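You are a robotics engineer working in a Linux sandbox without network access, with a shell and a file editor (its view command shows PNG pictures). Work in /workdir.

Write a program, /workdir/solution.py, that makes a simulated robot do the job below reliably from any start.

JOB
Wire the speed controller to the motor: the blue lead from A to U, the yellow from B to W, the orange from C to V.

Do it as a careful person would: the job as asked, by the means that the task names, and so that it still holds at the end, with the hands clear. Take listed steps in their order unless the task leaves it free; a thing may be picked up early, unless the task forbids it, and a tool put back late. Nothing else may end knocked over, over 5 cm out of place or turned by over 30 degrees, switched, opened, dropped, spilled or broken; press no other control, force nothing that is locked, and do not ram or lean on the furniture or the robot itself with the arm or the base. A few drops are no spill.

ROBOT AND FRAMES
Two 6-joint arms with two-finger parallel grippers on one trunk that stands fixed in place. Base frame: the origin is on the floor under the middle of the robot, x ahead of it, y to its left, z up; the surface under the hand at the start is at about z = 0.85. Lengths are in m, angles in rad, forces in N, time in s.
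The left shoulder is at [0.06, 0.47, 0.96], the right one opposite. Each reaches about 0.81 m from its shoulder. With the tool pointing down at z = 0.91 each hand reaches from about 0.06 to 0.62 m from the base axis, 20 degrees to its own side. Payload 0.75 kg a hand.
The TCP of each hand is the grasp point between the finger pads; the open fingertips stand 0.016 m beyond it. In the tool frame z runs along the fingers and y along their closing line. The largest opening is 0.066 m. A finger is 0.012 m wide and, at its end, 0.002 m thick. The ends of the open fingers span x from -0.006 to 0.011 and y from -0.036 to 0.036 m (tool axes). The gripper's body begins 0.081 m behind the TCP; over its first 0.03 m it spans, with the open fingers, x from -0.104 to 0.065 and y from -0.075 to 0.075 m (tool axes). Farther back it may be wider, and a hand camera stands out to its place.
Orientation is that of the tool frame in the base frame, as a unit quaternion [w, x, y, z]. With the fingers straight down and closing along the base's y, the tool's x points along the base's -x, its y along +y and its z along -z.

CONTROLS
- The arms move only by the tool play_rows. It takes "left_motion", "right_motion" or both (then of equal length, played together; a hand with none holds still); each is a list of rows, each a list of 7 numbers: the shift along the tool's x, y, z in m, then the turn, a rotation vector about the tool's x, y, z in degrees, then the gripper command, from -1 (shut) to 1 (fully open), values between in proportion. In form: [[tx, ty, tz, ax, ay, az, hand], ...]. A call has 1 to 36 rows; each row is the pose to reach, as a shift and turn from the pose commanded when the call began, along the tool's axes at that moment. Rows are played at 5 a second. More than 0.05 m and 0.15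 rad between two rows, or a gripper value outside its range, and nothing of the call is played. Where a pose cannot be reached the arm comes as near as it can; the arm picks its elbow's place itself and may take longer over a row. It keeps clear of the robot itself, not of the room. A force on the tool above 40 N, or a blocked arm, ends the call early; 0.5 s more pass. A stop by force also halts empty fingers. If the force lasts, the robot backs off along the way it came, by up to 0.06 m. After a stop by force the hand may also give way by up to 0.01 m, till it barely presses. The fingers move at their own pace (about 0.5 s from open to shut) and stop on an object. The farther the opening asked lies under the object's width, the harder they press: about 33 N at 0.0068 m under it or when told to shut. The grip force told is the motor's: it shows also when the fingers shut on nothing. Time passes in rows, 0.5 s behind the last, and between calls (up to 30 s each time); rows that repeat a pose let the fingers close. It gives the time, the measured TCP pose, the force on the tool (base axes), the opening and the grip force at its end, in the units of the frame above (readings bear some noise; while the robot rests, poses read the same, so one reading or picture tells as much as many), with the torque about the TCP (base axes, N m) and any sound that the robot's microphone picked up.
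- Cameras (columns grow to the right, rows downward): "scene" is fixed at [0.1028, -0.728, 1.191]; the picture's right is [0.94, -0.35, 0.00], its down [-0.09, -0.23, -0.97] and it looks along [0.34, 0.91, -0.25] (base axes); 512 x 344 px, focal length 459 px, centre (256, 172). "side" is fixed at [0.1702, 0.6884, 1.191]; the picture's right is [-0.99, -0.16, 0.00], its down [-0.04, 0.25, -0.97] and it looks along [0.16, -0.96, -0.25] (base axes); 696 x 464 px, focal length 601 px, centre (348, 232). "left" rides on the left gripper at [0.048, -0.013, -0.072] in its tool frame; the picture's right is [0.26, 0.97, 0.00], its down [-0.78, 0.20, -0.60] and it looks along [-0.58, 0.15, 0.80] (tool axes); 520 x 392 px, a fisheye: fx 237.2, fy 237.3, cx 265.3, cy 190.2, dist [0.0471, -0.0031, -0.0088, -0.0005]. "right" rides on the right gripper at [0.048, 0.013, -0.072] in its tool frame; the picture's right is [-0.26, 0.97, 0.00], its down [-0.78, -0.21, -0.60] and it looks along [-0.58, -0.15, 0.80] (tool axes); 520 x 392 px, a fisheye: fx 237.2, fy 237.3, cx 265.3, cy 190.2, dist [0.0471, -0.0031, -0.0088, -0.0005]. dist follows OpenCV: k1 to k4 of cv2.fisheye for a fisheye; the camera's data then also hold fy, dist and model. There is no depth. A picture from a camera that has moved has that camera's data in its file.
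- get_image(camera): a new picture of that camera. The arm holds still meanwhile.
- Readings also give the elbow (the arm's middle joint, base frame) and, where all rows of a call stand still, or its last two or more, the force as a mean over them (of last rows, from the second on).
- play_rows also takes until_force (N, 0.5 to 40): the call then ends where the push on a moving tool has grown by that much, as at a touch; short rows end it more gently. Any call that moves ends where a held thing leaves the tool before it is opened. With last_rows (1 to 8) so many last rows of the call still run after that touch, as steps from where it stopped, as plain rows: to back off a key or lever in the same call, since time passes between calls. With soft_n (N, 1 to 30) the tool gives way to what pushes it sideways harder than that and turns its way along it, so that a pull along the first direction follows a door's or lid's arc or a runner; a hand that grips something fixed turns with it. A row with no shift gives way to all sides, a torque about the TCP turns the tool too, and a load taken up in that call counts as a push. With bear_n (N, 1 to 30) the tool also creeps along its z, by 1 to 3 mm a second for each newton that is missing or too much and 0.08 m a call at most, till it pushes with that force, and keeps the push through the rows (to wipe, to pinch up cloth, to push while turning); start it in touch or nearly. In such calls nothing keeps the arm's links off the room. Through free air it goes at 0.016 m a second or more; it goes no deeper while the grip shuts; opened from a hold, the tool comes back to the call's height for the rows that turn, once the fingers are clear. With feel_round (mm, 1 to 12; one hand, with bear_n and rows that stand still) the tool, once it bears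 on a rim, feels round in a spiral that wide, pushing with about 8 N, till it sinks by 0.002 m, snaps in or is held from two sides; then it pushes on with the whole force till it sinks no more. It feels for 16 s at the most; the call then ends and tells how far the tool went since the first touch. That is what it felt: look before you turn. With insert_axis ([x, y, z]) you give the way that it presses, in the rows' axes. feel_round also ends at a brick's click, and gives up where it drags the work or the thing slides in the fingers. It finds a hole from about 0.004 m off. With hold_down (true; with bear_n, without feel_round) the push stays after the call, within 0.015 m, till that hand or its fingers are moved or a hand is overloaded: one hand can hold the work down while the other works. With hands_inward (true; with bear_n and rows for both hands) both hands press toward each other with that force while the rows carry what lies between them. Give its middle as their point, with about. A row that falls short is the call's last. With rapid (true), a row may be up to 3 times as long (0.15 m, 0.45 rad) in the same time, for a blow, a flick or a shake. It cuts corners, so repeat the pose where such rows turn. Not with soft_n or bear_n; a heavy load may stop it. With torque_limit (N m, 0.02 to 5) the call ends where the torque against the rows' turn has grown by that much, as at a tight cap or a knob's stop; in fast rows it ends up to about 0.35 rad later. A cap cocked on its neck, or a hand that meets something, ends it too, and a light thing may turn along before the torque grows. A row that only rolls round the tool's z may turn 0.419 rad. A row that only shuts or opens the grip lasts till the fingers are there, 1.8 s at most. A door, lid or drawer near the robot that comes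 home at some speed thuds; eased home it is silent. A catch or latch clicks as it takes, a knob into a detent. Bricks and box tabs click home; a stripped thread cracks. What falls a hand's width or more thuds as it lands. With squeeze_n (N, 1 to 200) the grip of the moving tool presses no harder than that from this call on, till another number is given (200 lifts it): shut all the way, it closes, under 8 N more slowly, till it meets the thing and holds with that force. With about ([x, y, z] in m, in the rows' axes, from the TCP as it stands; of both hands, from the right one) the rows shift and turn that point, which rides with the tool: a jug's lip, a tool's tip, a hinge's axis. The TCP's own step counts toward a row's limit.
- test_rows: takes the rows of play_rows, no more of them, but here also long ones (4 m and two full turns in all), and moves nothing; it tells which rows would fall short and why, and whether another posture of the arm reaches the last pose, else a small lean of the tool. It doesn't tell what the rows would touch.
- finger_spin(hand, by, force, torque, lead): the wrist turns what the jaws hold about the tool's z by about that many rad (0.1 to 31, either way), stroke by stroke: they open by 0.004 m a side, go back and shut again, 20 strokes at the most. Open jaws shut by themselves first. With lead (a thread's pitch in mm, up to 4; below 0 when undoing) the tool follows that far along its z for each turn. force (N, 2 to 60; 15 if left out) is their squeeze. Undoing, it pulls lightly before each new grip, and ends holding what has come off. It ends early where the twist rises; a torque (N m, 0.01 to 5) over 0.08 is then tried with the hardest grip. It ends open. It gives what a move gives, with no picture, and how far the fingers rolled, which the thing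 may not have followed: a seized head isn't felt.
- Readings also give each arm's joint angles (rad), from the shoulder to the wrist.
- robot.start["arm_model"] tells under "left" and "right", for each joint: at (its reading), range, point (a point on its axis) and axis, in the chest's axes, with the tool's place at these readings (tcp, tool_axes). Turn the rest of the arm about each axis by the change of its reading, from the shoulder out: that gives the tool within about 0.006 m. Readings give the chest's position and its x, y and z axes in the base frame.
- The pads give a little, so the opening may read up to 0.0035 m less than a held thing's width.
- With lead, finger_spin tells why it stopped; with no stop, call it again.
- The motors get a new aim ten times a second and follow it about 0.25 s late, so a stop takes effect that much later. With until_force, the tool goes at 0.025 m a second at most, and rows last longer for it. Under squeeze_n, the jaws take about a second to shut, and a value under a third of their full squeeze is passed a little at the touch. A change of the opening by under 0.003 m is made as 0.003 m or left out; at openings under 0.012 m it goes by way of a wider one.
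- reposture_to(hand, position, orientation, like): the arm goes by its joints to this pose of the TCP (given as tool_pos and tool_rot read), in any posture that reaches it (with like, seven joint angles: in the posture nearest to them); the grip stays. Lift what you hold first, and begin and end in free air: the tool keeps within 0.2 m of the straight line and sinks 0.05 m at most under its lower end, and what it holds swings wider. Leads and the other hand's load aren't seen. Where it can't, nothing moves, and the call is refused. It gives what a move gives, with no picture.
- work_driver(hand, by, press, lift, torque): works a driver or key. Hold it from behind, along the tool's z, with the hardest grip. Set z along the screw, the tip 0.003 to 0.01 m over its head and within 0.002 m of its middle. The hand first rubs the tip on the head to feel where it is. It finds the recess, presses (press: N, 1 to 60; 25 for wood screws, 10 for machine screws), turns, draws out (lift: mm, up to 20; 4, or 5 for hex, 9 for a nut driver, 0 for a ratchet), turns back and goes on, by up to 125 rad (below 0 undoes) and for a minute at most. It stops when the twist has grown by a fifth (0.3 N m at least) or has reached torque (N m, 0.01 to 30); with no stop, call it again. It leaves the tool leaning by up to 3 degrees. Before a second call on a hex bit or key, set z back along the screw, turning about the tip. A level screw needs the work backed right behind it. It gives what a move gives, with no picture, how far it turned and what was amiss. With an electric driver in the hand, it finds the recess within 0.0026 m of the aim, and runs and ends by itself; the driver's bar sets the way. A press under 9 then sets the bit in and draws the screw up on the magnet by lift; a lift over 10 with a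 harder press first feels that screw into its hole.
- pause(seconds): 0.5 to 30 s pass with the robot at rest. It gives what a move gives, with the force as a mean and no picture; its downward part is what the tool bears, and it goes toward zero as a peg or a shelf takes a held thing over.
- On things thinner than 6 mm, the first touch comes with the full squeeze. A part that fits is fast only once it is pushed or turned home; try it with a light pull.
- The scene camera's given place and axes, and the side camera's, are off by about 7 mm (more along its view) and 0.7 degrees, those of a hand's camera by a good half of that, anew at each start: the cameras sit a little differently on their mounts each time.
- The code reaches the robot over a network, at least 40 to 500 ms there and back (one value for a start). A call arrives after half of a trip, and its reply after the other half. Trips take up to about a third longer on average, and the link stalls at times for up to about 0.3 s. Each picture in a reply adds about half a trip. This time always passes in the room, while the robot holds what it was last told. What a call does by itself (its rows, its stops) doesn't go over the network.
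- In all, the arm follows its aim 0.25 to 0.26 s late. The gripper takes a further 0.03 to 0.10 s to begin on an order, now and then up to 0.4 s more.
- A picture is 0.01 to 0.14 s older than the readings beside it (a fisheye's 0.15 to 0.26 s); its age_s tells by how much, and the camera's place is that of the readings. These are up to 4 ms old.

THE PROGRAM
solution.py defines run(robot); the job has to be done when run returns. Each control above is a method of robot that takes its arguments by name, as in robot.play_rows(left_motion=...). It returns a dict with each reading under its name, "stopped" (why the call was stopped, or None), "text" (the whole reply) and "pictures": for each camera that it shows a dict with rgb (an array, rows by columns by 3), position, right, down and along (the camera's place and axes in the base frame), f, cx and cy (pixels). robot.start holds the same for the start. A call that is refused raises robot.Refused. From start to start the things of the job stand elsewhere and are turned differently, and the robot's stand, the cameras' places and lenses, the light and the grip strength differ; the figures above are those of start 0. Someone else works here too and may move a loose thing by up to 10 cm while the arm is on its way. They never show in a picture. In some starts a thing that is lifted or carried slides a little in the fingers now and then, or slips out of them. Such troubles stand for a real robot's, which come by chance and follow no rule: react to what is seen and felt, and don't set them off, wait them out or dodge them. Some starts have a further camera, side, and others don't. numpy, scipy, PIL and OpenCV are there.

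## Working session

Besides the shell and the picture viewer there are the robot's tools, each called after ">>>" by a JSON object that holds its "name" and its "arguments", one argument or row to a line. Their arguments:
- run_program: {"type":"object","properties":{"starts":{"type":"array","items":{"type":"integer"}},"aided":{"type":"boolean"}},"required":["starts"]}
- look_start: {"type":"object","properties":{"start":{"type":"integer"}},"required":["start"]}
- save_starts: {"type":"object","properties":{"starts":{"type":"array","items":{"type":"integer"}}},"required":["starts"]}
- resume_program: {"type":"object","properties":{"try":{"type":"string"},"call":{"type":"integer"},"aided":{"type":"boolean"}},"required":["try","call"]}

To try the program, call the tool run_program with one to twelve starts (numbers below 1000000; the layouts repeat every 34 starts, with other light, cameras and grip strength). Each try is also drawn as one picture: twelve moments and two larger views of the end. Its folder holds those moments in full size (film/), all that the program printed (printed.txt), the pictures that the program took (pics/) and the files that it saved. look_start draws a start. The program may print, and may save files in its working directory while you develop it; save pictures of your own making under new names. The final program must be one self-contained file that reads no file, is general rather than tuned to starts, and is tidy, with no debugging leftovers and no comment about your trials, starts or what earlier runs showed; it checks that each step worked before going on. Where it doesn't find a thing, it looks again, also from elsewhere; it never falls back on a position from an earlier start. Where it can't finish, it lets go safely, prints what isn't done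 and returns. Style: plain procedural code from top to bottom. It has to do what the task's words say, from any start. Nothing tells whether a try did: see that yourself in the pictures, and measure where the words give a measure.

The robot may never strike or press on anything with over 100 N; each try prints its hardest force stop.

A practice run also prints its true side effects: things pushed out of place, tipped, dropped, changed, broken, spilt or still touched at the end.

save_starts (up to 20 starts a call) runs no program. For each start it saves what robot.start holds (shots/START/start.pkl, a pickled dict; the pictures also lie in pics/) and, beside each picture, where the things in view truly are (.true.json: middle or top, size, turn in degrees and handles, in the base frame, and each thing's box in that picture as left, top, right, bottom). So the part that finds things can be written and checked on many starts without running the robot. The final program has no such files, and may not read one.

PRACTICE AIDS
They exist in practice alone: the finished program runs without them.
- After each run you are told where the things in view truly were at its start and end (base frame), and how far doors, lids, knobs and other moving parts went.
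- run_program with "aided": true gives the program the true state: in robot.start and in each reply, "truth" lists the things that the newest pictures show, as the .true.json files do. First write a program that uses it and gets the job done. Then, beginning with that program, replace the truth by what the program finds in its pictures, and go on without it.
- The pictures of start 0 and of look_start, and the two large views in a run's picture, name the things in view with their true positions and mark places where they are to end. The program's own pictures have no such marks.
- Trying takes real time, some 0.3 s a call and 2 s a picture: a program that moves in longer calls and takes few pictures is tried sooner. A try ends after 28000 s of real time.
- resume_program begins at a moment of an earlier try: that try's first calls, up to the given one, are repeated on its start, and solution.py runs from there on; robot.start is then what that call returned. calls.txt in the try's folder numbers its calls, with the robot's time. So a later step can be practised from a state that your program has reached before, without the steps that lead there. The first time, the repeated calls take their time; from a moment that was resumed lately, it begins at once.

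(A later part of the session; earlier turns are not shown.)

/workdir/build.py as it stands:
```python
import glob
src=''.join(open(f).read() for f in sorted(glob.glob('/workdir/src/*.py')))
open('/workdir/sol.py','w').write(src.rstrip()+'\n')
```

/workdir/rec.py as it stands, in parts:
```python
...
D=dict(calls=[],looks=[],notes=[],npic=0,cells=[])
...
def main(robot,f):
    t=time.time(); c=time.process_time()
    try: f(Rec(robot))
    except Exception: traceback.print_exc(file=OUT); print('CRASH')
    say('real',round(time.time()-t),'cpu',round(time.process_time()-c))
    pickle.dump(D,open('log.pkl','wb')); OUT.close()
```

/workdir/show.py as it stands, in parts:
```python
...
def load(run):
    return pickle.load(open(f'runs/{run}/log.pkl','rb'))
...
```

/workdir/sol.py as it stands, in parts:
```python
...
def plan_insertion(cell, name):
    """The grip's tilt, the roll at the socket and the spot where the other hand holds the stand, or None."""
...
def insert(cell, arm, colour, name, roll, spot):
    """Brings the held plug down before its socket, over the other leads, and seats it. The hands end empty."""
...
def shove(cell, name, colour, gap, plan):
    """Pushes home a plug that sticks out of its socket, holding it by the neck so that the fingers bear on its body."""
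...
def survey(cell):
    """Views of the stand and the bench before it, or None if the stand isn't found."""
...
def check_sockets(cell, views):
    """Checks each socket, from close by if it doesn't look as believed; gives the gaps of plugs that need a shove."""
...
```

```bash
cd /workdir && cat src/i_wiring.py; cat resume.py; cat dev_solution.py
```

```text
# ------------------------------------------------------------------ wiring

# Where a hand looks down from, in the stand's frame; the later places serve when a plug isn't found.
OUTLOOKS = ((-0.115, 0.11, 0.26), (-0.17, 0.115, 0.19), (-0.06, 0.24, 0.24))
SEATED = variances(0.004, 0.0005, 0.0005, 1e-4, 0.02, 0.02)
FLUSH, UNLATCHED, DEEPEST_RUN_UP, TRIES = 0.0022, 0.0042, 0.04, 10


def look_down(cell, outlook):
    """The views of both hands from this place on their own sides."""
    arms = sorted(cell["arms"], key=lambda arm: arm["side"] * (tool_pose(cell, arm)[1, 3] - stand_pose(cell)[1, 3]))
    poses = [frame(np.multiply(outlook, (1, arm["side"], 1)), hand_axes(-0.12 * arm["side"], 0, -0.15 * arm["side"]))
             for arm in arms]
    return [look_from(cell, arm, stand_pose(cell) @ pose) for arm, pose in zip(arms, poses)]


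def survey(cell):
    """Views of the stand and the bench before it, or None if the stand isn't found."""
    for _ in range(2):
        unsettle_stand(cell, 0.001, 0.005)
        views = look_down(cell, OUTLOOKS[0])
        if all(view["fit"] > GOOD_FIT for view in views):
            return views
        if not find_stand(cell):
            break
    return None


def seat_gap(view, colour, name):
    """How far a plug of this colour stands out of this socket: inf if there is none, nan if the view doesn't tell."""
    seated = view["stand"] @ frame(SOCKETS[name])
    poses = np.array([seated @ frame(shift) for shift in lattice(range(0, -12, -1), range(-3, 4))])
    scores = plug_scores(view, colour, poses)
    if not view["fit"] or hidden_share(view, seated) > 0.35:
        return np.nan
    if scores.max() < 0.2:
        return np.inf
    pose, share = fit_plug(view, colour, poses[scores.argmax()], SEATED)
    return -offset(seated, pose)[0] if scores.max() > 0.5 and share > 0.55 else np.nan


def check_sockets(cell, views):
    """Checks each socket, from close by if it doesn't look as believed; gives the gaps of plugs that need a shove."""
    sticking = {}
    for colour, names in LEADS.items():
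        for name in names:
            arm, snapped = inserter(cell, name), name in cell["plugged"]
            allowed = UNLATCHED if name in cell["shoved"] else FLUSH
            gap = seat_gap(min(views, key=lambda view: apart(view["eye"], in_socket(cell, name, 0))), colour, name)
            if gap > allowed if snapped else gap < np.inf:
                stand_aside(cell, other_arm(cell, arm))
                over = shifted(at_socket(cell, name, 0.005, inverse(grip_on(TILTS[0])), -0.2 * arm["side"]), 0.065 * Z)
                gap = seat_gap(look_from(cell, arm, over), colour, name)
            if gap > UNLATCHED:
                cell["plugged"].pop(name, None)
            elif gap < FLUSH:
                cell["plugged"][name] = colour
            if (allowed if name in cell["plugged"] else FLUSH) < gap < np.inf:
                sticking[name] = gap
    return sticking


def loose_plugs(cell, views, colour, least):
    """The lead's plugs that lie on the bench, seen with at least this quality, from left to right."""
    found, to_stand = [], inverse(stand_pose(cell))
    for view in views:
        pixel = lambda pose: project(view, carry(inverse(view["eye"]) @ pose, -BODY / 2 * X))
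        seated = [pixel(view["stand"] @ frame(SOCKETS[name])) for name in LEADS[colour] if name in cell["plugged"]]
        for plug, quality in lying_plugs(view, colour):
            x, y, _ = carry(to_stand, plug[:3, 3])
            on_bench = -0.28 < x < (0 if abs(y) < 0.15 else 0.18) and -0.36 < y < 0.45
            if quality > least and on_bench and all(np.linalg.norm(pixel(plug) - other) > 20 for other in seated):
                found.append((quality - 0.5 * apart(view["eye"], plug), plug))
    plugs = []
    for _, plug in sorted(found, key=lambda item: -item[0]):
        if all(np.linalg.norm(carry(plug, -BODY / 2 * X) - carry(other, -BODY / 2 * X)) > 0.014 for other in plugs):
            plugs.append(plug)
    return sorted(plugs[:len(open_sockets(cell, colour))], key=lambda plug: -(to_stand @ plug)[1, 3])


def find_plugs(cell, views, colour):
    """The lead's loose plugs; looks from other places too until all of them are seen clearly."""
    for outlook in OUTLOOKS[1:]:
        plugs = loose_plugs(cell, views, colour, 0.58)
        if len(plugs) == len(open_sockets(cell, colour)):
            return plugs
        views += look_down(cell, outlook)
    return loose_plugs(cell, views, colour, 0.28)


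def relay(cell, views, colour, name, plug, partner):
    """Lays a plug where the hand that serves its socket can take it; tells whether either hand could try."""
    options = []
    for arm in cell["arms"]:
        grip = choose_grip(cell, arm, plug, TILTS + (0.05,))
        choice = grip and choose_place(cell, views, colour, name, plug, partner, arm, grip)
        if choice and (apart(plug, choice[1]) > 0.02 or abs(offset(plug, choice[1])[5]) > 0.5):
            options.append((*choice, arm, grip))
    if options:
        _, place, arm, grip = min(options, key=lambda option: option[0])
        if pick(cell, arm, colour, plug, grip):
            set_down(cell, arm, place @ grip_on(*grip))
    return bool(options)


def upset(cell, name, partner):
    """How far a plug that goes to this socket would drag its loose partner along or pass it by."""
    socket = in_socket(cell, name, 0.02)
    passing = 0.02 + inserter(cell, name)["side"] * (inverse(socket) @ partner)[1, 3]
    return max(apart(socket, partner) - SPAN, 3 * passing)


def next_step(cell, views, colour):
    """Does the next thing that this lead's loose plugs need; tells whether there was anything that could be tried."""
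    names, plugs = open_sockets(cell, colour), find_plugs(cell, views, colour)
    if len(plugs) == 1:
        names = [min(names, key=lambda name: apart(in_socket(cell, name, 0), plugs[0]))]
    ends = {name: in_socket(cell, name, 0) for name in cell["plugged"]} | dict(zip(names, plugs))
    partner = lambda name: ends.get(LEADS[colour].replace(name, ""))
    if any(run_up(cell, plug) > DEEPEST_RUN_UP and draw_out(cell, colour, plug) for plug in plugs):
        return True
    ready, misplaced = {}, []
    for name, plug in zip(names, plugs):
        plan = plan_insertion(cell, name)
        grip = plan and choose_grip(cell, inserter(cell, name), plug, plan[:1])
        if grip:
            ready[name] = grip, plan
        elif plan:
            misplaced.append(name)
    if len(ready) == 2 and min(upset(cell, name, partner(name)) for name in ready) > 0.03:
        misplaced.append(max(names, key=lambda name: apart(in_socket(cell, name, 0), ends[name])))
    for name in misplaced:
        if cell["misses"] > 1 and draw_out(cell, colour, ends[name]):
            return True
        if relay(cell, views, colour, name, ends[name], partner(name)) or name not in ready and draw_out(cell, colour, ends[name]):
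            return True
    if not ready:
        return False
    trouble = lambda name: max(upset(cell, name, partner(name)), 0) + 0.3 * run_up(cell, partner(name))
    name = min(ready, key=trouble) if len(ready) == 2 else next(iter(ready))
    arm, (grip, plan) = inserter(cell, name), ready[name]
    if not (cell["misses"] > 1 and draw_out(cell, colour, ends[name])) and pick(cell, arm, colour, ends[name], grip):
        insert(cell, arm, colour, name, *plan[1:])
    return True


def wire(cell):
    """Works on the leads in their order, with a fresh look before every step, until all are in or out of tries."""
    tries = dict.fromkeys(LEADS, TRIES)
    while (views := survey(cell)) is not None:
        sticking = check_sockets(cell, views)
        unfinished = [colour for colour, names in LEADS.items() if open_sockets(cell, colour) or set(names) & set(sticking)]
        colour = next((colour for colour in unfinished if tries[colour] > 0), None)
        if colour is None:
            return True
        tries[colour] -= 1
        name = next((name for name in LEADS[colour] if name in sticking), None)
        plan = name and plan_insertion(cell, name)
        if plan:
            shove(cell, name, colour, sticking[name], plan)
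        elif name or not next_step(cell, views, colour):
            tries[colour] -= TRIES // 2
    return False


def run(robot):
    cell = new_cell(robot)
    for arm in cell["arms"]:
        calibrate_camera(cell, arm)
    if not (find_stand(cell) and wire(cell)):
        print("The test stand can't be found.")
    for arm in cell["arms"]:
        stand_aside(cell, arm)
    missing = [f"{colour} in {name}" for colour in LEADS for name in open_sockets(cell, colour)]
    print("Not done: " + ", ".join(missing) if missing else "All three leads are plugged in.")
"""resume.py RUN CALL: writes solution.py that goes on from the survey logged at that call"""
import sys
run,call=sys.argv[1],int(sys.argv[2])
open('/workdir/solution.py','w').write(f'''import sys,pickle
sys.path.insert(0,'/workdir')
import rec, sol
def go(robot):
    cell=[c for c in pickle.load(open('/workdir/runs/{run}/log.pkl','rb'))['cells'] if c[0]=={call}][0][3]
    cell['robot']=robot; cell.setdefault('shoved',set()); {sys.argv[3] if len(sys.argv)>3 else 'pass'}
    rec.LIMIT=robot.start['time']+{sys.argv[4] if len(sys.argv)>4 else 400}
    rec.D['start']['pictures']=pickle.load(open('/workdir/runs/{run}/log.pkl','rb'))['start']['pictures']
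    sol.wire(cell)
def run(robot): rec.main(robot,go)
''')
import sys
sys.path.insert(0,'/workdir')
import rec, sol
def run(robot): rec.main(robot,sol.run)
```

```bash
cd /workdir && python3 build.py && cat > solution.py <<'EOF'
import sys,pickle
sys.path.insert(0,'/workdir')
import rec, sol
def go(robot):
    cell=[c for c in pickle.load(open('/workdir/runs/019_start22/log.pkl','rb'))['cells'] if c[0]==462][0][3]
    cell['robot']=robot; cell.setdefault('shoved',set())
    rec.LIMIT=robot.start['time']+200
    rec.D['start']['pictures']=pickle.load(open('/workdir/runs/019_start22/log.pkl','rb'))['start']['pictures']
    views=sol.survey(cell)
    st=sol.check_sockets(cell,views)
    print(st, cell['plugged'])
    sol.shove(cell,'C','orange',st.get('C',0.003),sol.plan_insertion(cell,'C'))
    views=sol.survey(cell)
    print(sol.check_sockets(cell,views), cell['plugged'])
def run(robot): rec.main(robot,go)
EOF
cat rec.py | head -150
```

```text
"""dev harness: records calls, looks and notes"""
import pickle,time,traceback,sys,numpy as np
import sol
np.set_printoptions(linewidth=220,precision=1,suppress=True)
D=dict(calls=[],looks=[],notes=[],npic=0,cells=[])
LIMIT=1000
OUT=open('trace.txt','w')
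class Rec:
    def __init__(s,robot): s.r=robot; s.start=robot.start; s.Refused=robot.Refused; D['start']={k:v for k,v in robot.start.items()}
    def __getattr__(s,n):
        f=getattr(s.r,n)
        def g(**k):
            if D.get('time',0)>LIMIT: raise TimeoutError()
            r=f(**k); keep={a:b for a,b in r.items() if a!='pictures'}
            if n=='get_image': D['npic']+=1; D['truth']=r.get('truth')
            elif 'time' in r: D['time']=r['time']
            D['calls'].append((n,k,keep))
            if 'feel_round' in k: say('      feel',k['bear_n'],[v for a,v in r.items() if 'first touch' in a],[v for a,v in r.items() if 'mean force' in a],r.get('heard'),(r.get('stopped') or 'NOT STOPPED')[28:90])
            elif r.get('stopped') or r.get('heard') not in (None,'snap') or 'out of reach' in r.get('text',''): say('   !!',n,r.get('stopped'),r.get('heard'),[l for l in r['text'].split('\n') if 'reach' in l or 'short' in l][:2])
            return r
        return g
def say(*a): print(f"[{len(D['calls'])} p{D['npic']-1} {D.get('time',0):.0f}s]",*a,file=OUT,flush=True)
def wrap(name,after=None,before=None):
    if not hasattr(sol,name): return
    f=getattr(sol,name)
    def g(*a,**k):
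        if before: before(*a,**k)
        r=f(*a,**k)
        if after: after(r,*a,**k)
        return r
    setattr(sol,name,g)
C={}
def rel(p):
    if p is None: return None
    T=sol.inverse(sol.stand_pose(C['cell']))@p
    return f"({T[0,3]*1000:.0f},{T[1,3]*1000:.0f},{T[2,3]*1000:.0f} {np.degrees(sol.heading(T)):.0f}d)"
def on_look(v,cell,arm,*a,**k):
    if 'st' in C and np.abs(C['st']-cell['state'][:3]).max()>0.012 and np.abs(C['st']-cell['state'][:3])[:2].max()>0.008 and D['cells']: say('      STAND JUMP',(cell['state'][:3]-C['st'])*1000)
    C['st']=cell['state'][:3].copy()
    C['cell']=cell
    D['looks'].append(dict(pic=D['npic']-1,call=len(D['calls']),hand=arm['hand'],eye=v['eye'].copy(),stand=sol.stand_pose(cell),reg=v['fit'],share=v.get('share'),possible=v.get('possible'),surprise=v.get('surprise'),slid=v.get('slid'),
        mount=arm['mount'].copy(),gains=arm['gains'].copy(),opening=arm['opening'],q=arm['q'].copy(),state=cell['state'].copy(),cov=cell['covariance'].copy(),truth=D.get('truth'),plugged=dict(cell['plugged']),fits=[],by=sys._getframe(2).f_code.co_name))
    v['index']=len(D['looks'])-1
def on_register(r,cell,arm,v):
    if not r and v['possible']>25 and sys._getframe(2).f_code.co_name=='look': say('      unreg',arm['hand'][0],'%.2f/%d s%d'%(v['share'],v['possible'],v['surprise']))
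def on_fit(r,v,colour,*a,**k):
    C['share']=r[1]
    if 'index' in v: D['looks'][v['index']]['fits'].append((colour,r[0],r[1]))
def on_play(r,cell,arm,aims):
    C['cell']=cell
    D['notes'].append(dict(call=len(D['calls']),hand=arm['hand'],q=arm['q'].copy(),aim=arm['aim'].copy(),lags=arm['lags'].copy(),tool=sol.tool_pose(cell,arm),stopped=r))
def keep_cell(cell,views,colour):
    import copy
    D['cells'].append((len(D['calls']),colour,[v.get('index') for v in views],copy.deepcopy({k:v for k,v in cell.items() if k!='robot'})))
def pre_check(cell,views):
    C['before']=set(cell['plugged']); keep_cell(cell,views,'')
def on_check(r,cell,views):
    say('SURVEY',''.join(cell['plugged']),'stand',cell['state'][:3]*1000,*(['CHANGED',C['before']^set(cell['plugged'])] if C['before']!=set(cell['plugged']) else []),*([r] if r else []))
def fmt(g): return None if g is None else tuple(round(float(v),2) if np.isscalar(v) else fmt(v) for v in g)
wrap('look',on_look); wrap('fit_plug',on_fit); wrap('play',on_play); wrap('register',on_register)
wrap('next_step',lambda r,*a: r or say('NOTHING TO TRY'))
wrap('check_sockets',on_check,pre_check)
wrap('calibrate_camera',lambda r,c,a: say('camera',a['hand'],a['gains']*100))
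wrap('find_stand',lambda r,c: say('find_stand',r,c['state'][:3]*1000))
wrap('find_plugs',lambda r,c,v,col: say('  ',col,*map(rel,r),*(['EXTRA VIEWS',len(v)] if len(v)>2 else [])))
wrap('is_free',lambda r,v,col,p: r or say('  covered',rel(p)))
wrap('plan_insertion',lambda r,c,n: r or say('  no plan',n))
wrap('pick',lambda r,c,a,col,p,g: r or say('    PICK FAILED'),lambda c,a,col,p,g: say('  pick',a['hand'][0],rel(p),fmt(g[:2]),'run-up %d'%(1000*sol.run_up(c,p))))
wrap('refind_plug',lambda r,v,col,g,s: r is not None or say('      refind failed',s,round(float(C['share']),2)))
wrap('see_held',lambda r,c,a,col,v: (r and abs(sol.offset(a['taken'],a['held'])[4])<0.1) or say('      pitched' if r else '      not held',round(float(C['share']),2),a['opening'],'pitch %.2f'%-sol.offset(a['taken'],a['held'])[4]))
wrap('set_down',None,lambda c,a,p: say('  set down',rel(p@a['held'])))
wrap('insert',lambda r,c,a,col,n,*x: say('    seated' if n in c['plugged'] else '    NOT SEATED'),lambda c,a,col,n,roll,spot: say('  insert',n,round(roll,2),fmt(spot)))
wrap('press_stand',lambda r,c,a,s: say('      press',r,a['load'][:3],sol.carry(sol.inverse(sol.stand_pose(c))@sol.tool_pose(c,a),sol.TIP_BACK)*1000))
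def true_tip(c,a,n):
    L=D['looks'][-1]
    if not L['truth'] or not L['fits']: return ''
    col=L['fits'][-1][0]; st=truth('motor test stand'); t=truth(col+' plug',(sol.tool_pose(c,a)@a['held'])[:3,3])
    if not st or not t: return ''
    S=sol.frame(np.array(st['centre'])*[1,1,0]+[0,0,0.85],sol.turn(np.radians(st['yaw']+90)*sol.Z))@sol.frame(-0.032*sol.X)
    ax=sol.turn(np.radians(t['yaw']+90)*sol.Z)@sol.turn(-np.radians(t['tilt']-90)*sol.Y)@sol.X
    return (sol.carry(sol.inverse(S),np.array(t['centre'])+0.0243*ax)-sol.SOCKETS[n])*1000
wrap('pin_offset',lambda r,c,a,n: sys._getframe(2).f_code.co_name=='enter' and say('      tip',r*1000,true_tip(c,a,n),'sh %.2f'%C['share'],D['looks'][-1]['possible'],a['load'][:3]))
def on_push(r,c,a,*x):
    k=C['k0']; N=[n for n in D['notes'] if n['call']>k]; t0=C['t0']; S=sol.stand_pose(c)[:3,:3]
    say('      push','snap' in c['heard'],*[f"{((n['tool'][:3,3]-t0)@S*1000)[0]:.1f}F{'%d,%d,%d'%tuple(np.round(np.array(D['calls'][n['call']-1][2][a['hand']+'_force'])@S))}" for n in N],'helper',(sol.tool_pose(c,sol.other_arm(c,a))[:3,3]-C['h0'])@S*1000)
def pre_push(c,a,*x): C['h0']=sol.tool_pose(c,sol.other_arm(c,a))[:3,3]; C['k0']=len(D['calls']); C['t0']=sol.tool_pose(c,a)[:3,3]
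wrap('push',on_push,pre_push)
wrap('push_home',lambda r,*a: r or say('      NOT INSIDE'))
wrap('seat_gap',lambda r,v,col,n: (v['eye'][2,3]<1.1 or np.isnan(r)) and say('      gap',n,round(r*1000,1),'close' if v['eye'][2,3]<1.1 else ''))
wrap('move',lambda r,c,a,*g,**k: r or say('      move failed',a['hand'],rel(g[-1]),sys._getframe(2).f_code.co_name))
wrap('draw_out',lambda r,*a: say('  drawn',r),lambda c,col,p: say('  DRAW OUT',rel(p)))
wrap('shove',None,lambda c,n,*a: say('  SHOVE',n))
wrap('set_opening',lambda r,c,a,o: o==0 and not 0.0095<a['opening']<0.012 and say('      shut on',a['opening']))
def truth(name,near=None):
    t=[t for t in D.get('truth') or [] if t['name']==name]
    if not t: return None
    return min(t,key=lambda t:0 if near is None else np.linalg.norm(np.array(t['centre'])-near))
def main(robot,f):
    t=time.time(); c=time.process_time()
    try: f(Rec(robot))
    except Exception: traceback.print_exc(file=OUT); print('CRASH')
    say('real',round(time.time()-t),'cpu',round(time.process_time()-c))
    pickle.dump(D,open('log.pkl','wb')); OUT.close()
```

>>> {"name": "resume_program", "arguments": {
  "try": "019_start22",
  "call": 462,
  "aided": true
}}

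```text
start 22: the program ran to its end; ended at 896 s after 40 calls; force stops 0; side effects: none; picture: runs/021_start22/film.png
truly, at the start (base frame, m): yellow lead middle [0.233, 0.089, 0.854]; yellow plug middle [0.312, 0.135, 0.856], turned -90.0 degrees; yellow plug middle [0.313, 0.043, 0.856], turned -91.0 degrees; orange lead middle [0.26, 0.116, 0.853]; orange plug middle [0.335, 0.17, 0.856], turned -85.0 degrees; orange plug middle [0.343, 0.074, 0.856], turned -86.0 degrees; blue lead middle [0.243, -0.106, 0.853]; blue plug middle [0.32, -0.055, 0.856], turned -88.0 degrees; blue plug middle [0.324, -0.151, 0.856], turned -88.0 degrees; motor test stand middle [0.438, 0.074, 0.883], turned -89.0 degrees; receiver switch middle [0.513, -0.046, 0.873], slid to 0.0 (shut 0.0, open 0.01); servo test board middle [0.545, -0.09, 0.872], turned -84.0 degrees; servo arm middle [0.577, -0.132, 0.899], turned to -0.0 degrees (shut -50.0, open 50.0); cover screw middle [0.488, 0.387, 0.854], turned 3.0 degrees; cover screw middle [0.499, 0.388, 0.854], turned 3.0 degrees; cover screw middle [0.511, 0.388, 0.854], turned 3.0 degrees
truly, at the end (base frame, m): yellow lead middle [0.361, 0.128, 0.88]; yellow plug middle [0.397, 0.16, 0.882], turned -89.0 degrees; yellow plug middle [0.302, 0.057, 0.858], turned -179.0 degrees; orange lead middle [0.288, 0.089, 0.861]; orange plug middle [0.395, 0.124, 0.882], turned -90.0 degrees; orange plug middle [0.322, 0.027, 0.856], turned -84.0 degrees; blue lead middle [0.339, 0.109, 0.866]; blue plug middle [0.397, 0.196, 0.882], turned -89.0 degrees; blue plug middle [0.398, 0.024, 0.882], turned -90.0 degrees; motor test stand middle [0.44, 0.074, 0.883], turned -90.0 degrees; receiver switch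 middle [0.513, -0.046, 0.873], slid to 0.0 (shut 0.0, open 0.01); servo test board middle [0.545, -0.09, 0.872], turned -84.0 degrees; servo arm middle [0.577, -0.132, 0.899], turned to -0.0 degrees (shut -50.0, open 50.0); cover screw middle [0.488, 0.387, 0.854], turned 3.0 degrees; cover screw middle [0.499, 0.388, 0.854], turned 3.0 degrees; tester button middle [0.667, 0.013, 0.89], slid to -0.0 (shut 0.0, open 0.003)
truly, parts that move: receiver switch slides from 0 (shut) to 10 (open) mm: 0 at the start, 0 to 0 on the way, 0 at the end; servo arm turns from -50 (shut) to 50 (open) degrees: -0 at the start, -0 to -0 on the way, -0 at the end; tester button slides from 0 (shut) to 3 (open) mm: -0 at the start, -0 to -0 on the way, -0 at the end
{'C': np.float64(0.003218899169787126)} {'U': 'blue', 'A': 'blue', 'B': 'yellow', 'C': 'orange'}
{} {'U': 'blue', 'A': 'blue', 'B': 'yellow', 'C': 'orange'}
```

```bash
cd /workdir && cat runs/021_start22/trace.txt; cp dev_solution.py solution.py
```

```text
[7 p2 827s]       gap U 1.3 close
[11 p3 836s]       gap C 3.2 close
[11 p3 836s] SURVEY UABC stand [403.7  69.6  18.3] {'C': np.float64(0.003218899169787126)}
[11 p3 836s]   SHOVE C
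[19 p5 849s]       press True [10.8  6.  28.9] [ 13.2 -36.9  58.1]
[24 p7 859s]       shut on 0.0064
[28 p7 875s]       push False 1.1F-18,5,-1 1.4F-25,6,-2 1.2F-29,9,-1 5.9F-28,7,-3 helper [ 0.2 -1.3 -0.3]
[40 p10 896s]       gap U 1.2 close
[40 p10 896s] SURVEY UABC stand [405.   70.5   0.3]
[40 p10 896s] real 154 cpu 10
```

>>> {"name": "run_program", "arguments": {
  "starts": [1,4,6,8,9,10,11,13],
  "aided": true
}}

```text
start 1: the program ran to its end; ended at 593 s after 291 calls; force stops 0; side effects: none; picture: runs/022_start1/film.png
truly, at the start (base frame, m): yellow lead middle [0.337, 0.293, 0.853]; yellow plug middle [0.429, 0.286, 0.856], turned -126.0 degrees; yellow plug middle [0.373, 0.208, 0.856], turned -126.0 degrees; orange lead middle [0.292, 0.067, 0.853]; orange plug middle [0.347, 0.142, 0.856], turned -68.0 degrees; orange plug middle [0.383, 0.053, 0.856], turned -68.0 degrees; blue lead middle [0.264, -0.07, 0.853]; blue plug middle [0.335, -0.012, 0.856], turned -82.0 degrees; blue plug middle [0.349, -0.107, 0.856], turned -82.0 degrees; motor test stand middle [0.487, 0.085, 0.883], turned -90.0 degrees; receiver switch middle [0.563, 0.004, 0.873], slid to 0.0 (shut 0.0, open 0.01); spares tray middle [0.59, 0.465, 0.857], turned -87.0 degrees; servo test board middle [0.595, -0.04, 0.872], turned -84.0 degrees; servo arm middle [0.627, -0.082, 0.899], turned to -0.0 degrees (shut -50.0, open 50.0); new charge port middle [0.637, 0.437, 0.86], turned -87.0 degrees; new battery plug middle [0.626, 0.498, 0.856], turned -90.0 degrees
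truly, at the end (base frame, m): yellow lead middle [0.393, 0.068, 0.876]; yellow plug middle [0.445, 0.171, 0.882], turned -89.0 degrees; yellow plug middle [0.445, -0.037, 0.882], turned -91.0 degrees; orange lead middle [0.371, 0.068, 0.876]; orange plug middle [0.445, 0.135, 0.882], turned -90.0 degrees; orange plug middle [0.445, -0.001, 0.882], turned -90.0 degrees; blue lead middle [0.379, 0.121, 0.869]; blue plug middle [0.445, 0.207, 0.882], turned -90.0 degrees; blue plug middle [0.445, 0.035, 0.882], turned -90.0 degrees; motor test stand middle [0.487, 0.085, 0.883], turned -90.0 degrees; spares tray middle [0.59, 0.465, 0.857], turned -87.0 degrees; new charge port middle [0.637, 0.437, 0.86], turned -87.0 degrees; new battery plug middle [0.626, 0.498, 0.856], turned -90.0 degrees; servo arm middle [0.627, -0.082, 0.899], turned to -0.0 degrees (shut -50.0, open 50.0)
truly, parts that move: receiver switch slides from 0 (shut) to 10 (open) mm: 0 at the start, 0 to 0 on the way, 0 at the end; servo arm turns from -50 (shut) to 50 (open) degrees: -0 at the start, -0 to -0 on the way, -0 at the end; tester button slides from 0 (shut) to 3 (open) mm: -0 at the start, -0 to -0 on the way, -0 at the end
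All three leads are plugged in.

start 4: the program ran to its end; ended at 756 s after 334 calls; force stops 0; side effects: none; picture: runs/022_start4/film.png
truly, at the start (base frame, m): yellow lead middle [0.307, 0.106, 0.853]; yellow plug middle [0.379, 0.163, 0.856], turned -83.0 degrees; yellow plug middle [0.391, 0.068, 0.856], turned -83.0 degrees; orange lead middle [0.344, -0.028, 0.853]; orange plug middle [0.426, 0.015, 0.856], turned -94.0 degrees; orange plug middle [0.419, -0.081, 0.856], turned -94.0 degrees; blue lead middle [0.31, -0.148, 0.853]; blue plug middle [0.396, -0.114, 0.856], turned -99.0 degrees; blue plug middle [0.38, -0.209, 0.856], turned -99.0 degrees; motor test stand middle [0.528, -0.034, 0.883], turned -89.0 degrees; receiver switch middle [0.613, -0.096, 0.873], slid to 0.0 (shut 0.0, open 0.01); servo test board middle [0.645, -0.14, 0.872], turned -84.0 degrees; servo arm middle [0.677, -0.182, 0.899], turned to -0.0 degrees (shut -50.0, open 50.0)
truly, at the end (base frame, m): yellow lead middle [0.433, -0.053, 0.876]; yellow plug middle [0.484, 0.051, 0.882], turned -88.0 degrees; yellow plug middle [0.487, -0.157, 0.882], turned -90.0 degrees; orange lead middle [0.412, -0.054, 0.876]; orange plug middle [0.485, 0.015, 0.882], turned -89.0 degrees; orange plug middle [0.488, -0.121, 0.882], turned -89.0 degrees; blue lead middle [0.419, 0.0, 0.87]; blue plug middle [0.483, 0.087, 0.882], turned -89.0 degrees; blue plug middle [0.487, -0.085, 0.882], turned -89.0 degrees; cover screw middle [0.599, 0.338, 0.854], turned 3.0 degrees; spares tray middle [0.64, 0.365, 0.857], turned -87.0 degrees; new battery lead middle [0.648, 0.382, 0.854]; motor test stand middle [0.528, -0.034, 0.883], turned -89.0 degrees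; receiver switch middle [0.613, -0.096, 0.873], slid to 0.0 (shut 0.0, open 0.01); new board plug middle [0.679, 0.371, 0.855], turned -90.0 degrees; servo arm middle [0.677, -0.182, 0.899], turned to -0.0 degrees (shut -50.0, open 50.0)
truly, parts that move: receiver switch slides from 0 (shut) to 10 (open) mm: 0 at the start, 0 to 0 on the way, 0 at the end; servo arm turns from -50 (shut) to 50 (open) degrees: -0 at the start, -0 to -0 on the way, -0 at the end; tester button slides from 0 (shut) to 3 (open) mm: -0 at the start, -0 to -0 on the way, -0 at the end
All three leads are plugged in.

start 6: the program ran to its end; ended at 840 s after 417 calls; force stops 0; side effects: none; picture: runs/022_start6/film.png
truly, at the start (base frame, m): yellow lead middle [0.227, 0.103, 0.853]; yellow plug middle [0.308, 0.147, 0.856], turned -93.0 degrees; yellow plug middle [0.303, 0.051, 0.856], turned -93.0 degrees; orange lead middle [0.24, -0.064, 0.853]; orange plug middle [0.319, -0.015, 0.856], turned -90.0 degrees; orange plug middle [0.319, -0.111, 0.856], turned -90.0 degrees; blue lead middle [0.267, -0.234, 0.853]; blue plug middle [0.345, -0.185, 0.856], turned -89.0 degrees; blue plug middle [0.347, -0.281, 0.856], turned -89.0 degrees; motor test stand middle [0.432, -0.072, 0.883], turned -88.0 degrees; receiver switch middle [0.513, -0.146, 0.873], slid to 0.0 (shut 0.0, open 0.01); servo arm middle [0.577, -0.232, 0.899], turned to -0.0 degrees (shut -50.0, open 50.0); servo test board middle [0.545, -0.19, 0.872], turned -84.0 degrees; cover screw middle [0.487, 0.287, 0.854], turned 3.0 degrees; tester button middle [0.667, -0.087, 0.89], slid to -0.0 (shut 0.0, open 0.003); cover screw middle [0.499, 0.288, 0.854], turned 3.0 degrees
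truly, at the end (base frame, m): yellow lead middle [0.339, -0.092, 0.876]; yellow plug middle [0.388, 0.012, 0.882], turned -87.0 degrees; yellow plug middle [0.395, -0.195, 0.882], turned -88.0 degrees; orange lead middle [0.317, -0.093, 0.876]; orange plug middle [0.389, -0.024, 0.882], turned -88.0 degrees; orange plug middle [0.394, -0.159, 0.882], turned -88.0 degrees; blue lead middle [0.325, -0.04, 0.869]; blue plug middle [0.386, 0.048, 0.882], turned -88.0 degrees; blue plug middle [0.393, -0.123, 0.882], turned -88.0 degrees; spares tray middle [0.54, 0.315, 0.857], turned -87.0 degrees; servo arm middle [0.577, -0.232, 0.899], turned to -0.0 degrees (shut -50.0, open 50.0); receiver switch middle [0.513, -0.146, 0.873], slid to 0.0 (shut 0.0, open 0.01); servo test board middle [0.545, -0.19, 0.872], turned -84.0 degrees; new battery plug middle [0.576, 0.348, 0.856], turned -90.0 degrees; new charge port middle [0.587, 0.287, 0.86], turned -87.0 degrees; motor test stand middle [0.433, -0.072, 0.883], turned -88.0 degrees
truly, parts that move: receiver switch slides from 0 (shut) to 10 (open) mm: 0 at the start, 0 to 0 on the way, 0 at the end; servo arm turns from -50 (shut) to 50 (open) degrees: -0 at the start, -0 to -0 on the way, -0 at the end; tester button slides from 0 (shut) to 3 (open) mm: -0 at the start, -0 to -0 on the way, -0 at the end
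All three leads are plugged in.

start 8: the program ran to its end; ended at 872 s after 450 calls; force stops 0; side effects: none; picture: runs/022_start8/film.png
truly, at the start (base frame, m): yellow lead middle [0.389, 0.275, 0.853]; yellow plug middle [0.475, 0.31, 0.856], turned -99.0 degrees; yellow plug middle [0.459, 0.216, 0.856], turned -99.0 degrees; orange lead middle [0.307, 0.118, 0.853]; orange plug middle [0.38, 0.174, 0.856], turned -84.0 degrees; orange plug middle [0.39, 0.078, 0.856], turned -84.0 degrees; blue lead middle [0.299, -0.091, 0.853]; blue plug middle [0.389, -0.071, 0.856], turned -109.0 degrees; blue plug middle [0.358, -0.162, 0.856], turned -109.0 degrees; motor test stand middle [0.477, 0.008, 0.883], turned -91.0 degrees; receiver switch middle [0.563, -0.046, 0.873], slid to 0.0 (shut 0.0, open 0.01); servo test board middle [0.595, -0.09, 0.872], turned -84.0 degrees; servo arm middle [0.627, -0.132, 0.899], turned to -0.0 degrees (shut -50.0, open 50.0); cover screw middle [0.549, 0.388, 0.854], turned 3.0 degrees; cover screw middle [0.561, 0.388, 0.854], turned 3.0 degrees; cover screw middle [0.573, 0.389, 0.854], turned 3.0 degrees
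truly, at the end (base frame, m): yellow lead middle [0.386, -0.016, 0.871]; yellow plug middle [0.428, 0.09, 0.882], turned -88.0 degrees; yellow plug middle [0.433, -0.118, 0.882], turned -89.0 degrees; orange lead middle [0.317, -0.04, 0.863]; orange plug middle [0.317, 0.052, 0.861], turned -53.0 degrees; orange plug middle [0.432, -0.082, 0.882], turned -89.0 degrees; blue lead middle [0.369, 0.045, 0.873]; blue plug middle [0.427, 0.126, 0.882], turned -89.0 degrees; blue plug middle [0.43, -0.046, 0.882], turned -88.0 degrees; cover screw middle [0.549, 0.388, 0.854], turned 3.0 degrees; cover screw middle [0.561, 0.388, 0.854], turned 3.0 degrees; cover screw middle [0.573, 0.389, 0.854], turned 3.0 degrees; spares tray middle [0.59, 0.415, 0.857], turned -87.0 degrees; new battery lead middle [0.598, 0.432, 0.854]; new charge port middle [0.637, 0.387, 0.86], turned -87.0 degrees; motor test stand middle [0.472, 0.005, 0.883], turned -89.0 degrees
truly, parts that move: receiver switch slides from 0 (shut) to 10 (open) mm: 0 at the start, 0 to 0 on the way, 0 at the end; servo arm turns from -50 (shut) to 50 (open) degrees: -0 at the start, -0 to -0 on the way, -0 at the end; tester button slides from 0 (shut) to 3 (open) mm: -0 at the start, -0 to -0 on the way, -0 at the end
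Not done: orange in C

start 9: the program ran to its end; ended at 1001 s after 457 calls; force stops 0; side effects: none; picture: runs/022_start9/film.png
truly, at the start (base frame, m): yellow lead middle [0.304, 0.218, 0.853]; yellow plug middle [0.394, 0.235, 0.856], turned -111.0 degrees; yellow plug middle [0.36, 0.145, 0.856], turned -111.0 degrees; orange lead middle [0.306, 0.057, 0.853]; orange plug middle [0.395, 0.082, 0.856], turned -106.0 degrees; orange plug middle [0.369, -0.01, 0.856], turned -106.0 degrees; blue lead middle [0.306, -0.113, 0.853]; blue plug middle [0.379, -0.055, 0.856], turned -83.0 degrees; blue plug middle [0.391, -0.151, 0.856], turned -83.0 degrees; motor test stand middle [0.478, 0.034, 0.883], turned -89.0 degrees; receiver switch middle [0.563, -0.046, 0.873], slid to 0.0 (shut 0.0, open 0.01); servo test board middle [0.595, -0.09, 0.872], turned -84.0 degrees; cover screw middle [0.537, 0.387, 0.854], turned 3.0 degrees
truly, at the end (base frame, m): yellow lead middle [0.375, 0.018, 0.877]; yellow plug middle [0.423, 0.123, 0.882], turned -87.0 degrees; yellow plug middle [0.432, -0.085, 0.882], turned -88.0 degrees; orange lead middle [0.319, -0.008, 0.862]; orange plug middle [0.318, 0.107, 0.856], turned -28.0 degrees; orange plug middle [0.429, -0.049, 0.882], turned -87.0 degrees; blue lead middle [0.361, 0.068, 0.868]; blue plug middle [0.421, 0.159, 0.882], turned -87.0 degrees; blue plug middle [0.429, -0.013, 0.882], turned -88.0 degrees; motor test stand middle [0.468, 0.039, 0.883], turned -87.0 degrees; servo test board middle [0.595, -0.09, 0.872], turned -84.0 degrees; cover screw middle [0.537, 0.387, 0.854], turned 3.0 degrees; spares tray middle [0.59, 0.415, 0.857], turned -87.0 degrees; battery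 tester middle [0.75, 0.05, 0.872], turned -94.0 degrees
truly, parts that move: receiver switch slides from 0 (shut) to 10 (open) mm: 0 at the start, 0 to 0 on the way, 0 at the end; servo arm turns from -50 (shut) to 50 (open) degrees: -0 at the start, -0 to -0 on the way, -0 at the end; tester button slides from 0 (shut) to 3 (open) mm: -0 at the start, -0 to -0 on the way, -0 at the end
CRASH

start 10: the program ran to its end; ended at 663 s after 328 calls; force stops 0; side effects: none; picture: runs/022_start10/film.png
truly, at the start (base frame, m): yellow lead middle [0.265, 0.193, 0.853]; yellow plug middle [0.355, 0.211, 0.856], turned -110.0 degrees; yellow plug middle [0.322, 0.121, 0.856], turned -110.0 degrees; orange lead middle [0.262, 0.0, 0.853]; orange plug middle [0.32, 0.071, 0.856], turned -71.0 degrees; orange plug middle [0.352, -0.02, 0.856], turned -71.0 degrees; blue lead middle [0.268, -0.177, 0.853]; blue plug middle [0.351, -0.137, 0.856], turned -96.0 degrees; blue plug middle [0.341, -0.233, 0.856], turned -96.0 degrees; motor test stand middle [0.437, -0.015, 0.883], turned -90.0 degrees; receiver switch middle [0.513, -0.096, 0.873], slid to 0.0 (shut 0.0, open 0.01); servo test board middle [0.545, -0.14, 0.872], turned -84.0 degrees; cover screw middle [0.487, 0.337, 0.854], turned 3.0 degrees; servo arm middle [0.577, -0.182, 0.899], turned to -0.0 degrees (shut -50.0, open 50.0); cover screw middle [0.499, 0.338, 0.854], turned 3.0 degrees; cover screw middle [0.511, 0.338, 0.854], turned 3.0 degrees
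truly, at the end (base frame, m): yellow lead middle [0.343, -0.032, 0.876]; yellow plug middle [0.395, 0.071, 0.882], turned -89.0 degrees; yellow plug middle [0.395, -0.137, 0.882], turned -90.0 degrees; orange lead middle [0.321, -0.033, 0.876]; orange plug middle [0.395, 0.035, 0.882], turned -90.0 degrees; orange plug middle [0.395, -0.101, 0.882], turned -90.0 degrees; blue lead middle [0.33, 0.021, 0.869]; blue plug middle [0.395, 0.107, 0.882], turned -90.0 degrees; blue plug middle [0.395, -0.065, 0.882], turned -90.0 degrees; cover screw middle [0.487, 0.337, 0.854], turned 3.0 degrees; cover screw middle [0.499, 0.338, 0.854], turned 3.0 degrees; cover screw middle [0.511, 0.338, 0.854], turned 3.0 degrees; cover screw middle [0.523, 0.339, 0.854], turned 3.0 degrees; spares tray middle [0.54, 0.365, 0.857], turned -87.0 degrees; new battery lead middle [0.548, 0.382, 0.854]; new battery plug middle [0.576, 0.398, 0.856], turned -90.0 degrees
truly, parts that move: receiver switch slides from 0 (shut) to 10 (open) mm: 0 at the start, 0 to 0 on the way, 0 at the end; servo arm turns from -50 (shut) to 50 (open) degrees: -0 at the start, -0 to -0 on the way, -0 at the end; tester button slides from 0 (shut) to 3 (open) mm: -0 at the start, -0 to -0 on the way, -0 at the end
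All three leads are plugged in.

start 11: the program ran to its end; ended at 1004 s after 491 calls; force stops 0; side effects: mt orange v is still touched; mt orange lead is still touched; picture: runs/022_start11/film.png
truly, at the start (base frame, m): yellow lead middle [0.257, 0.176, 0.853]; yellow plug middle [0.326, 0.238, 0.856], turned -80.0 degrees; yellow plug middle [0.343, 0.143, 0.856], turned -80.0 degrees; orange lead middle [0.257, 0.038, 0.853]; orange plug middle [0.348, 0.056, 0.856], turned -110.0 degrees; orange plug middle [0.315, -0.034, 0.856], turned -110.0 degrees; blue lead middle [0.197, -0.131, 0.852]; blue plug middle [0.272, -0.077, 0.856], turned -85.0 degrees; blue plug middle [0.279, -0.173, 0.856], turned -85.0 degrees; motor test stand middle [0.432, 0.008, 0.883], turned -92.0 degrees; receiver switch middle [0.513, -0.046, 0.873], slid to 0.0 (shut 0.0, open 0.01); cover screw middle [0.488, 0.387, 0.854], turned 3.0 degrees; cover screw middle [0.499, 0.388, 0.854], turned 3.0 degrees; servo test board middle [0.545, -0.09, 0.872], turned -84.0 degrees; cover screw middle [0.511, 0.388, 0.854], turned 3.0 degrees; servo arm middle [0.577, -0.132, 0.899], turned to -0.0 degrees (shut -50.0, open 50.0)
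truly, at the end (base frame, m): yellow lead middle [0.318, 0.003, 0.876]; yellow plug middle [0.371, 0.108, 0.882], turned -90.0 degrees; yellow plug middle [0.369, -0.1, 0.882], turned -91.0 degrees; orange lead middle [0.27, 0.044, 0.867]; orange plug middle [0.37, 0.072, 0.882], turned -90.0 degrees; orange plug middle [0.311, -0.038, 0.861], turned -129.0 degrees; blue lead middle [0.308, 0.054, 0.867]; blue plug middle [0.371, 0.144, 0.882], turned -90.0 degrees; blue plug middle [0.37, -0.028, 0.882], turned -90.0 degrees; motor test stand middle [0.412, 0.022, 0.883], turned -90.0 degrees; receiver switch middle [0.513, -0.046, 0.873], slid to 0.0 (shut 0.0, open 0.01); servo test board middle [0.545, -0.09, 0.872], turned -84.0 degrees; cover screw middle [0.488, 0.387, 0.854], turned 3.0 degrees; cover screw middle [0.499, 0.388, 0.854], turned 3.0 degrees; cover screw middle [0.511, 0.388, 0.854], turned 3.0 degrees; cover screw middle [0.523, 0.389, 0.854], turned 3.0 degrees
truly, parts that move: receiver switch slides from 0 (shut) to 10 (open) mm: 0 at the start, 0 to 0 on the way, 0 at the end; servo arm turns from -50 (shut) to 50 (open) degrees: -0 at the start, -0 to -0 on the way, -0 at the end; tester button slides from 0 (shut) to 3 (open) mm: -0 at the start, -0 to -0 on the way, -0 at the end
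CRASH

start 13: the program ran to its end; ended at 705 s after 321 calls; force stops 0; side effects: none; picture: runs/022_start13/film.png
truly, at the start (base frame, m): yellow lead middle [0.271, 0.183, 0.853]; yellow plug middle [0.361, 0.203, 0.856], turned -109.0 degrees; yellow plug middle [0.329, 0.113, 0.856], turned -109.0 degrees; orange lead middle [0.25, 0.027, 0.853]; orange plug middle [0.342, 0.035, 0.856], turned -117.0 degrees; orange plug middle [0.299, -0.051, 0.856], turned -117.0 degrees; blue lead middle [0.233, -0.185, 0.853]; blue plug middle [0.3, -0.121, 0.856], turned -78.0 degrees; blue plug middle [0.32, -0.215, 0.856], turned -78.0 degrees; motor test stand middle [0.431, -0.003, 0.883], turned -90.0 degrees; receiver switch middle [0.513, -0.096, 0.873], slid to 0.0 (shut 0.0, open 0.01); servo test board middle [0.545, -0.14, 0.872], turned -84.0 degrees; servo arm middle [0.577, -0.182, 0.899], turned to -0.0 degrees (shut -50.0, open 50.0); tester button middle [0.667, -0.037, 0.89], slid to -0.0 (shut 0.0, open 0.003); spares tray middle [0.54, 0.365, 0.857], turned -87.0 degrees
truly, at the end (base frame, m): yellow lead middle [0.337, -0.02, 0.876]; yellow plug middle [0.39, 0.083, 0.882], turned -89.0 degrees; yellow plug middle [0.389, -0.125, 0.882], turned -91.0 degrees; orange lead middle [0.315, -0.02, 0.875]; orange plug middle [0.39, 0.047, 0.882], turned -90.0 degrees; orange plug middle [0.389, -0.089, 0.882], turned -90.0 degrees; blue lead middle [0.324, 0.031, 0.869]; blue plug middle [0.39, 0.119, 0.882], turned -90.0 degrees; blue plug middle [0.389, -0.053, 0.882], turned -91.0 degrees; spares tray middle [0.54, 0.365, 0.857], turned -87.0 degrees; new battery plug middle [0.576, 0.398, 0.856], turned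 -90.0 degrees; servo arm middle [0.577, -0.182, 0.899], turned to -0.0 degrees (shut -50.0, open 50.0); servo test board middle [0.545, -0.14, 0.872], turned -84.0 degrees; receiver switch middle [0.513, -0.096, 0.873], slid to 0.0 (shut 0.0, open 0.01); motor test stand middle [0.431, -0.003, 0.883], turned -90.0 degrees; solder dispenser middle [0.703, 0.386, 0.858], turned 96.0 degrees
truly, parts that move: receiver switch slides from 0 (shut) to 10 (open) mm: 0 at the start, 0 to 0 on the way, 0 at the end; servo arm turns from -50 (shut) to 50 (open) degrees: -0 at the start, -0 to -0 on the way, -0 at the end; tester button slides from 0 (shut) to 3 (open) mm: -0 at the start, -0 to -0 on the way, -0 at the end
All three leads are plugged in.
```

```bash
cd /workdir && cat br.py tr.sh; python3 br.py 022_start8; 
```

```text
"""brief trace: br.py RUNPREFIX"""
import sys,glob,re
for d in sorted(glob.glob('runs/'+sys.argv[1]+'*'),key=lambda d:int(d.split('start')[-1])):
    out=[]
    try: lines=open(d+'/trace.txt').read().split('\n')
    except OSError: print(d,'no trace'); continue
    for l in lines:
        m=re.match(r'\[(\d+) (p-?\d+) (\d+)s\] *(.*)',l)
        if not m:
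            if l.strip() and not l.startswith('  '): out.append(l[:100])
            continue
        c,p,t,s=m.groups(); s=re.sub(' +',' ',s)
        if s.startswith(('camera','find_stand True','press True','drawn True')): continue
        if s.startswith('SURVEY'): out.append('|'+p+(' '+s.split(']',1)[1] if s.split(']',1)[1].strip() else ''))
        elif s.startswith(('blue','yellow','orange')): out+=[s] if 'EXTRA' in s or '(' not in s else []
        elif s.startswith('pick'): out.append(re.sub(r'pick (.) \((-?\d+),(-?\d+),-?\d+ (-?\d+)d\).*run-up (\d+)',r'\1(\2,\3,\4)',s))
        elif s.startswith('insert'): out.append(s.split()[1])
        elif s.startswith('set down'): out.append(re.sub(r'set down \((-?\d+),(-?\d+).*',r'>(\1,\2)',s))
        elif s.startswith('tip'): out.append('~')
        elif s.startswith('push'):
            F=re.findall(r'F(-?\d+)',s); out.append(('+' if 'True' in s else '-')+str(len(F)))
        elif s=='seated': pass
        elif s.startswith('real'): out.append('END '+t+'s '+s)
        else: out.append('{'+s[:90]+'}')
    print(d[5:],' '.join(out).replace('~ ','~'))
#!/bin/bash
# tr.sh RUNPREFIX [pattern to drop]
for d in runs/$1*; do echo; echo "== $d"; grep -vE "camera|find_stand|\^\^|${2:-zzzz}" $d/trace.txt | sed -E 's/^\[[0-9]+ (p[0-9]+) [0-9]+s\] *(SURVEY)/\n\1 \2/; s/^\[[^]]*\] */; /; s/ +/ /g; s/\[ /[/g; s/ \]/]/g' | cut -c1-${3:-200} | tr -d '\n' | sed -E 's/(p[0-9]+ SURVEY)/\n\1/g'; done; echo
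022_start8 |p8 l(-46,-83,-17) >(-64,-8) |p15 r(-78,-180,-40) U ~+2 +0 |p25 l(-47,10,-6) A ~-2 +1 |p37 l(15,211,-6) >(-126,21) |p44 l(-113,176,27) B ~-2 +2 {gap C nan } |p55 r(-124,-2,-40) W ~~-2 +2 {gap C nan } |p69 orange (-24,89,7 -16d) (-14,78,5 102d) EXTRA VIEWS 6 {DRAW OUT (-24,89,7 -16d)} {refind failed 0.004 0.33} {refind failed 0.003 0.27} {refind failed 0.003 0.31} {refind failed 0.003 0.46} {refind failed 0.003 0.35} |p81 orange (-28,86,6 40d) EXTRA VIEWS 6 {DRAW OUT (-28,86,6 40d)} {refind failed 0.003 0.33} {refind failed 0.003 0.27} {shut on 0.003} |p91 orange (-67,59,6 -37d) (-64,48,7 15d) EXTRA VIEWS 6 {DRAW OUT (-67,59,6 -37d)} {refind failed 0.012 0.31} |p98 orange (-67,57,6 -38d) (-64,48,7 14d) EXTRA VIEWS 6 {DRAW OUT (-67,57,6 -38d)} {refind failed 0.003 0.29} {shut on 0.0} |p107 {DRAW OUT (-39,42,6 -6d)} {refind failed 0.003 0.5} {shut on 0.0006} |p113 {DRAW OUT (-52,86,8 53d)} {refind failed 0.003 0.0} {refind failed 0.003 0.0} {shut on 0.0047} |p119 {DRAW OUT (-46,57,8 50d)} {shut on 0.0021} |p125 l(-78,52,13) {not held 0.1 0.0116 pitch 0.04} >(-131,53) {PICK FAILED} |p132 {DRAW OUT (-61,-18,7 -6d)} {shut on 0.0013} |p137 r(-102,-16,-10) V ~-2 +1 |p149 END 872s real 1741 cpu 110
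```

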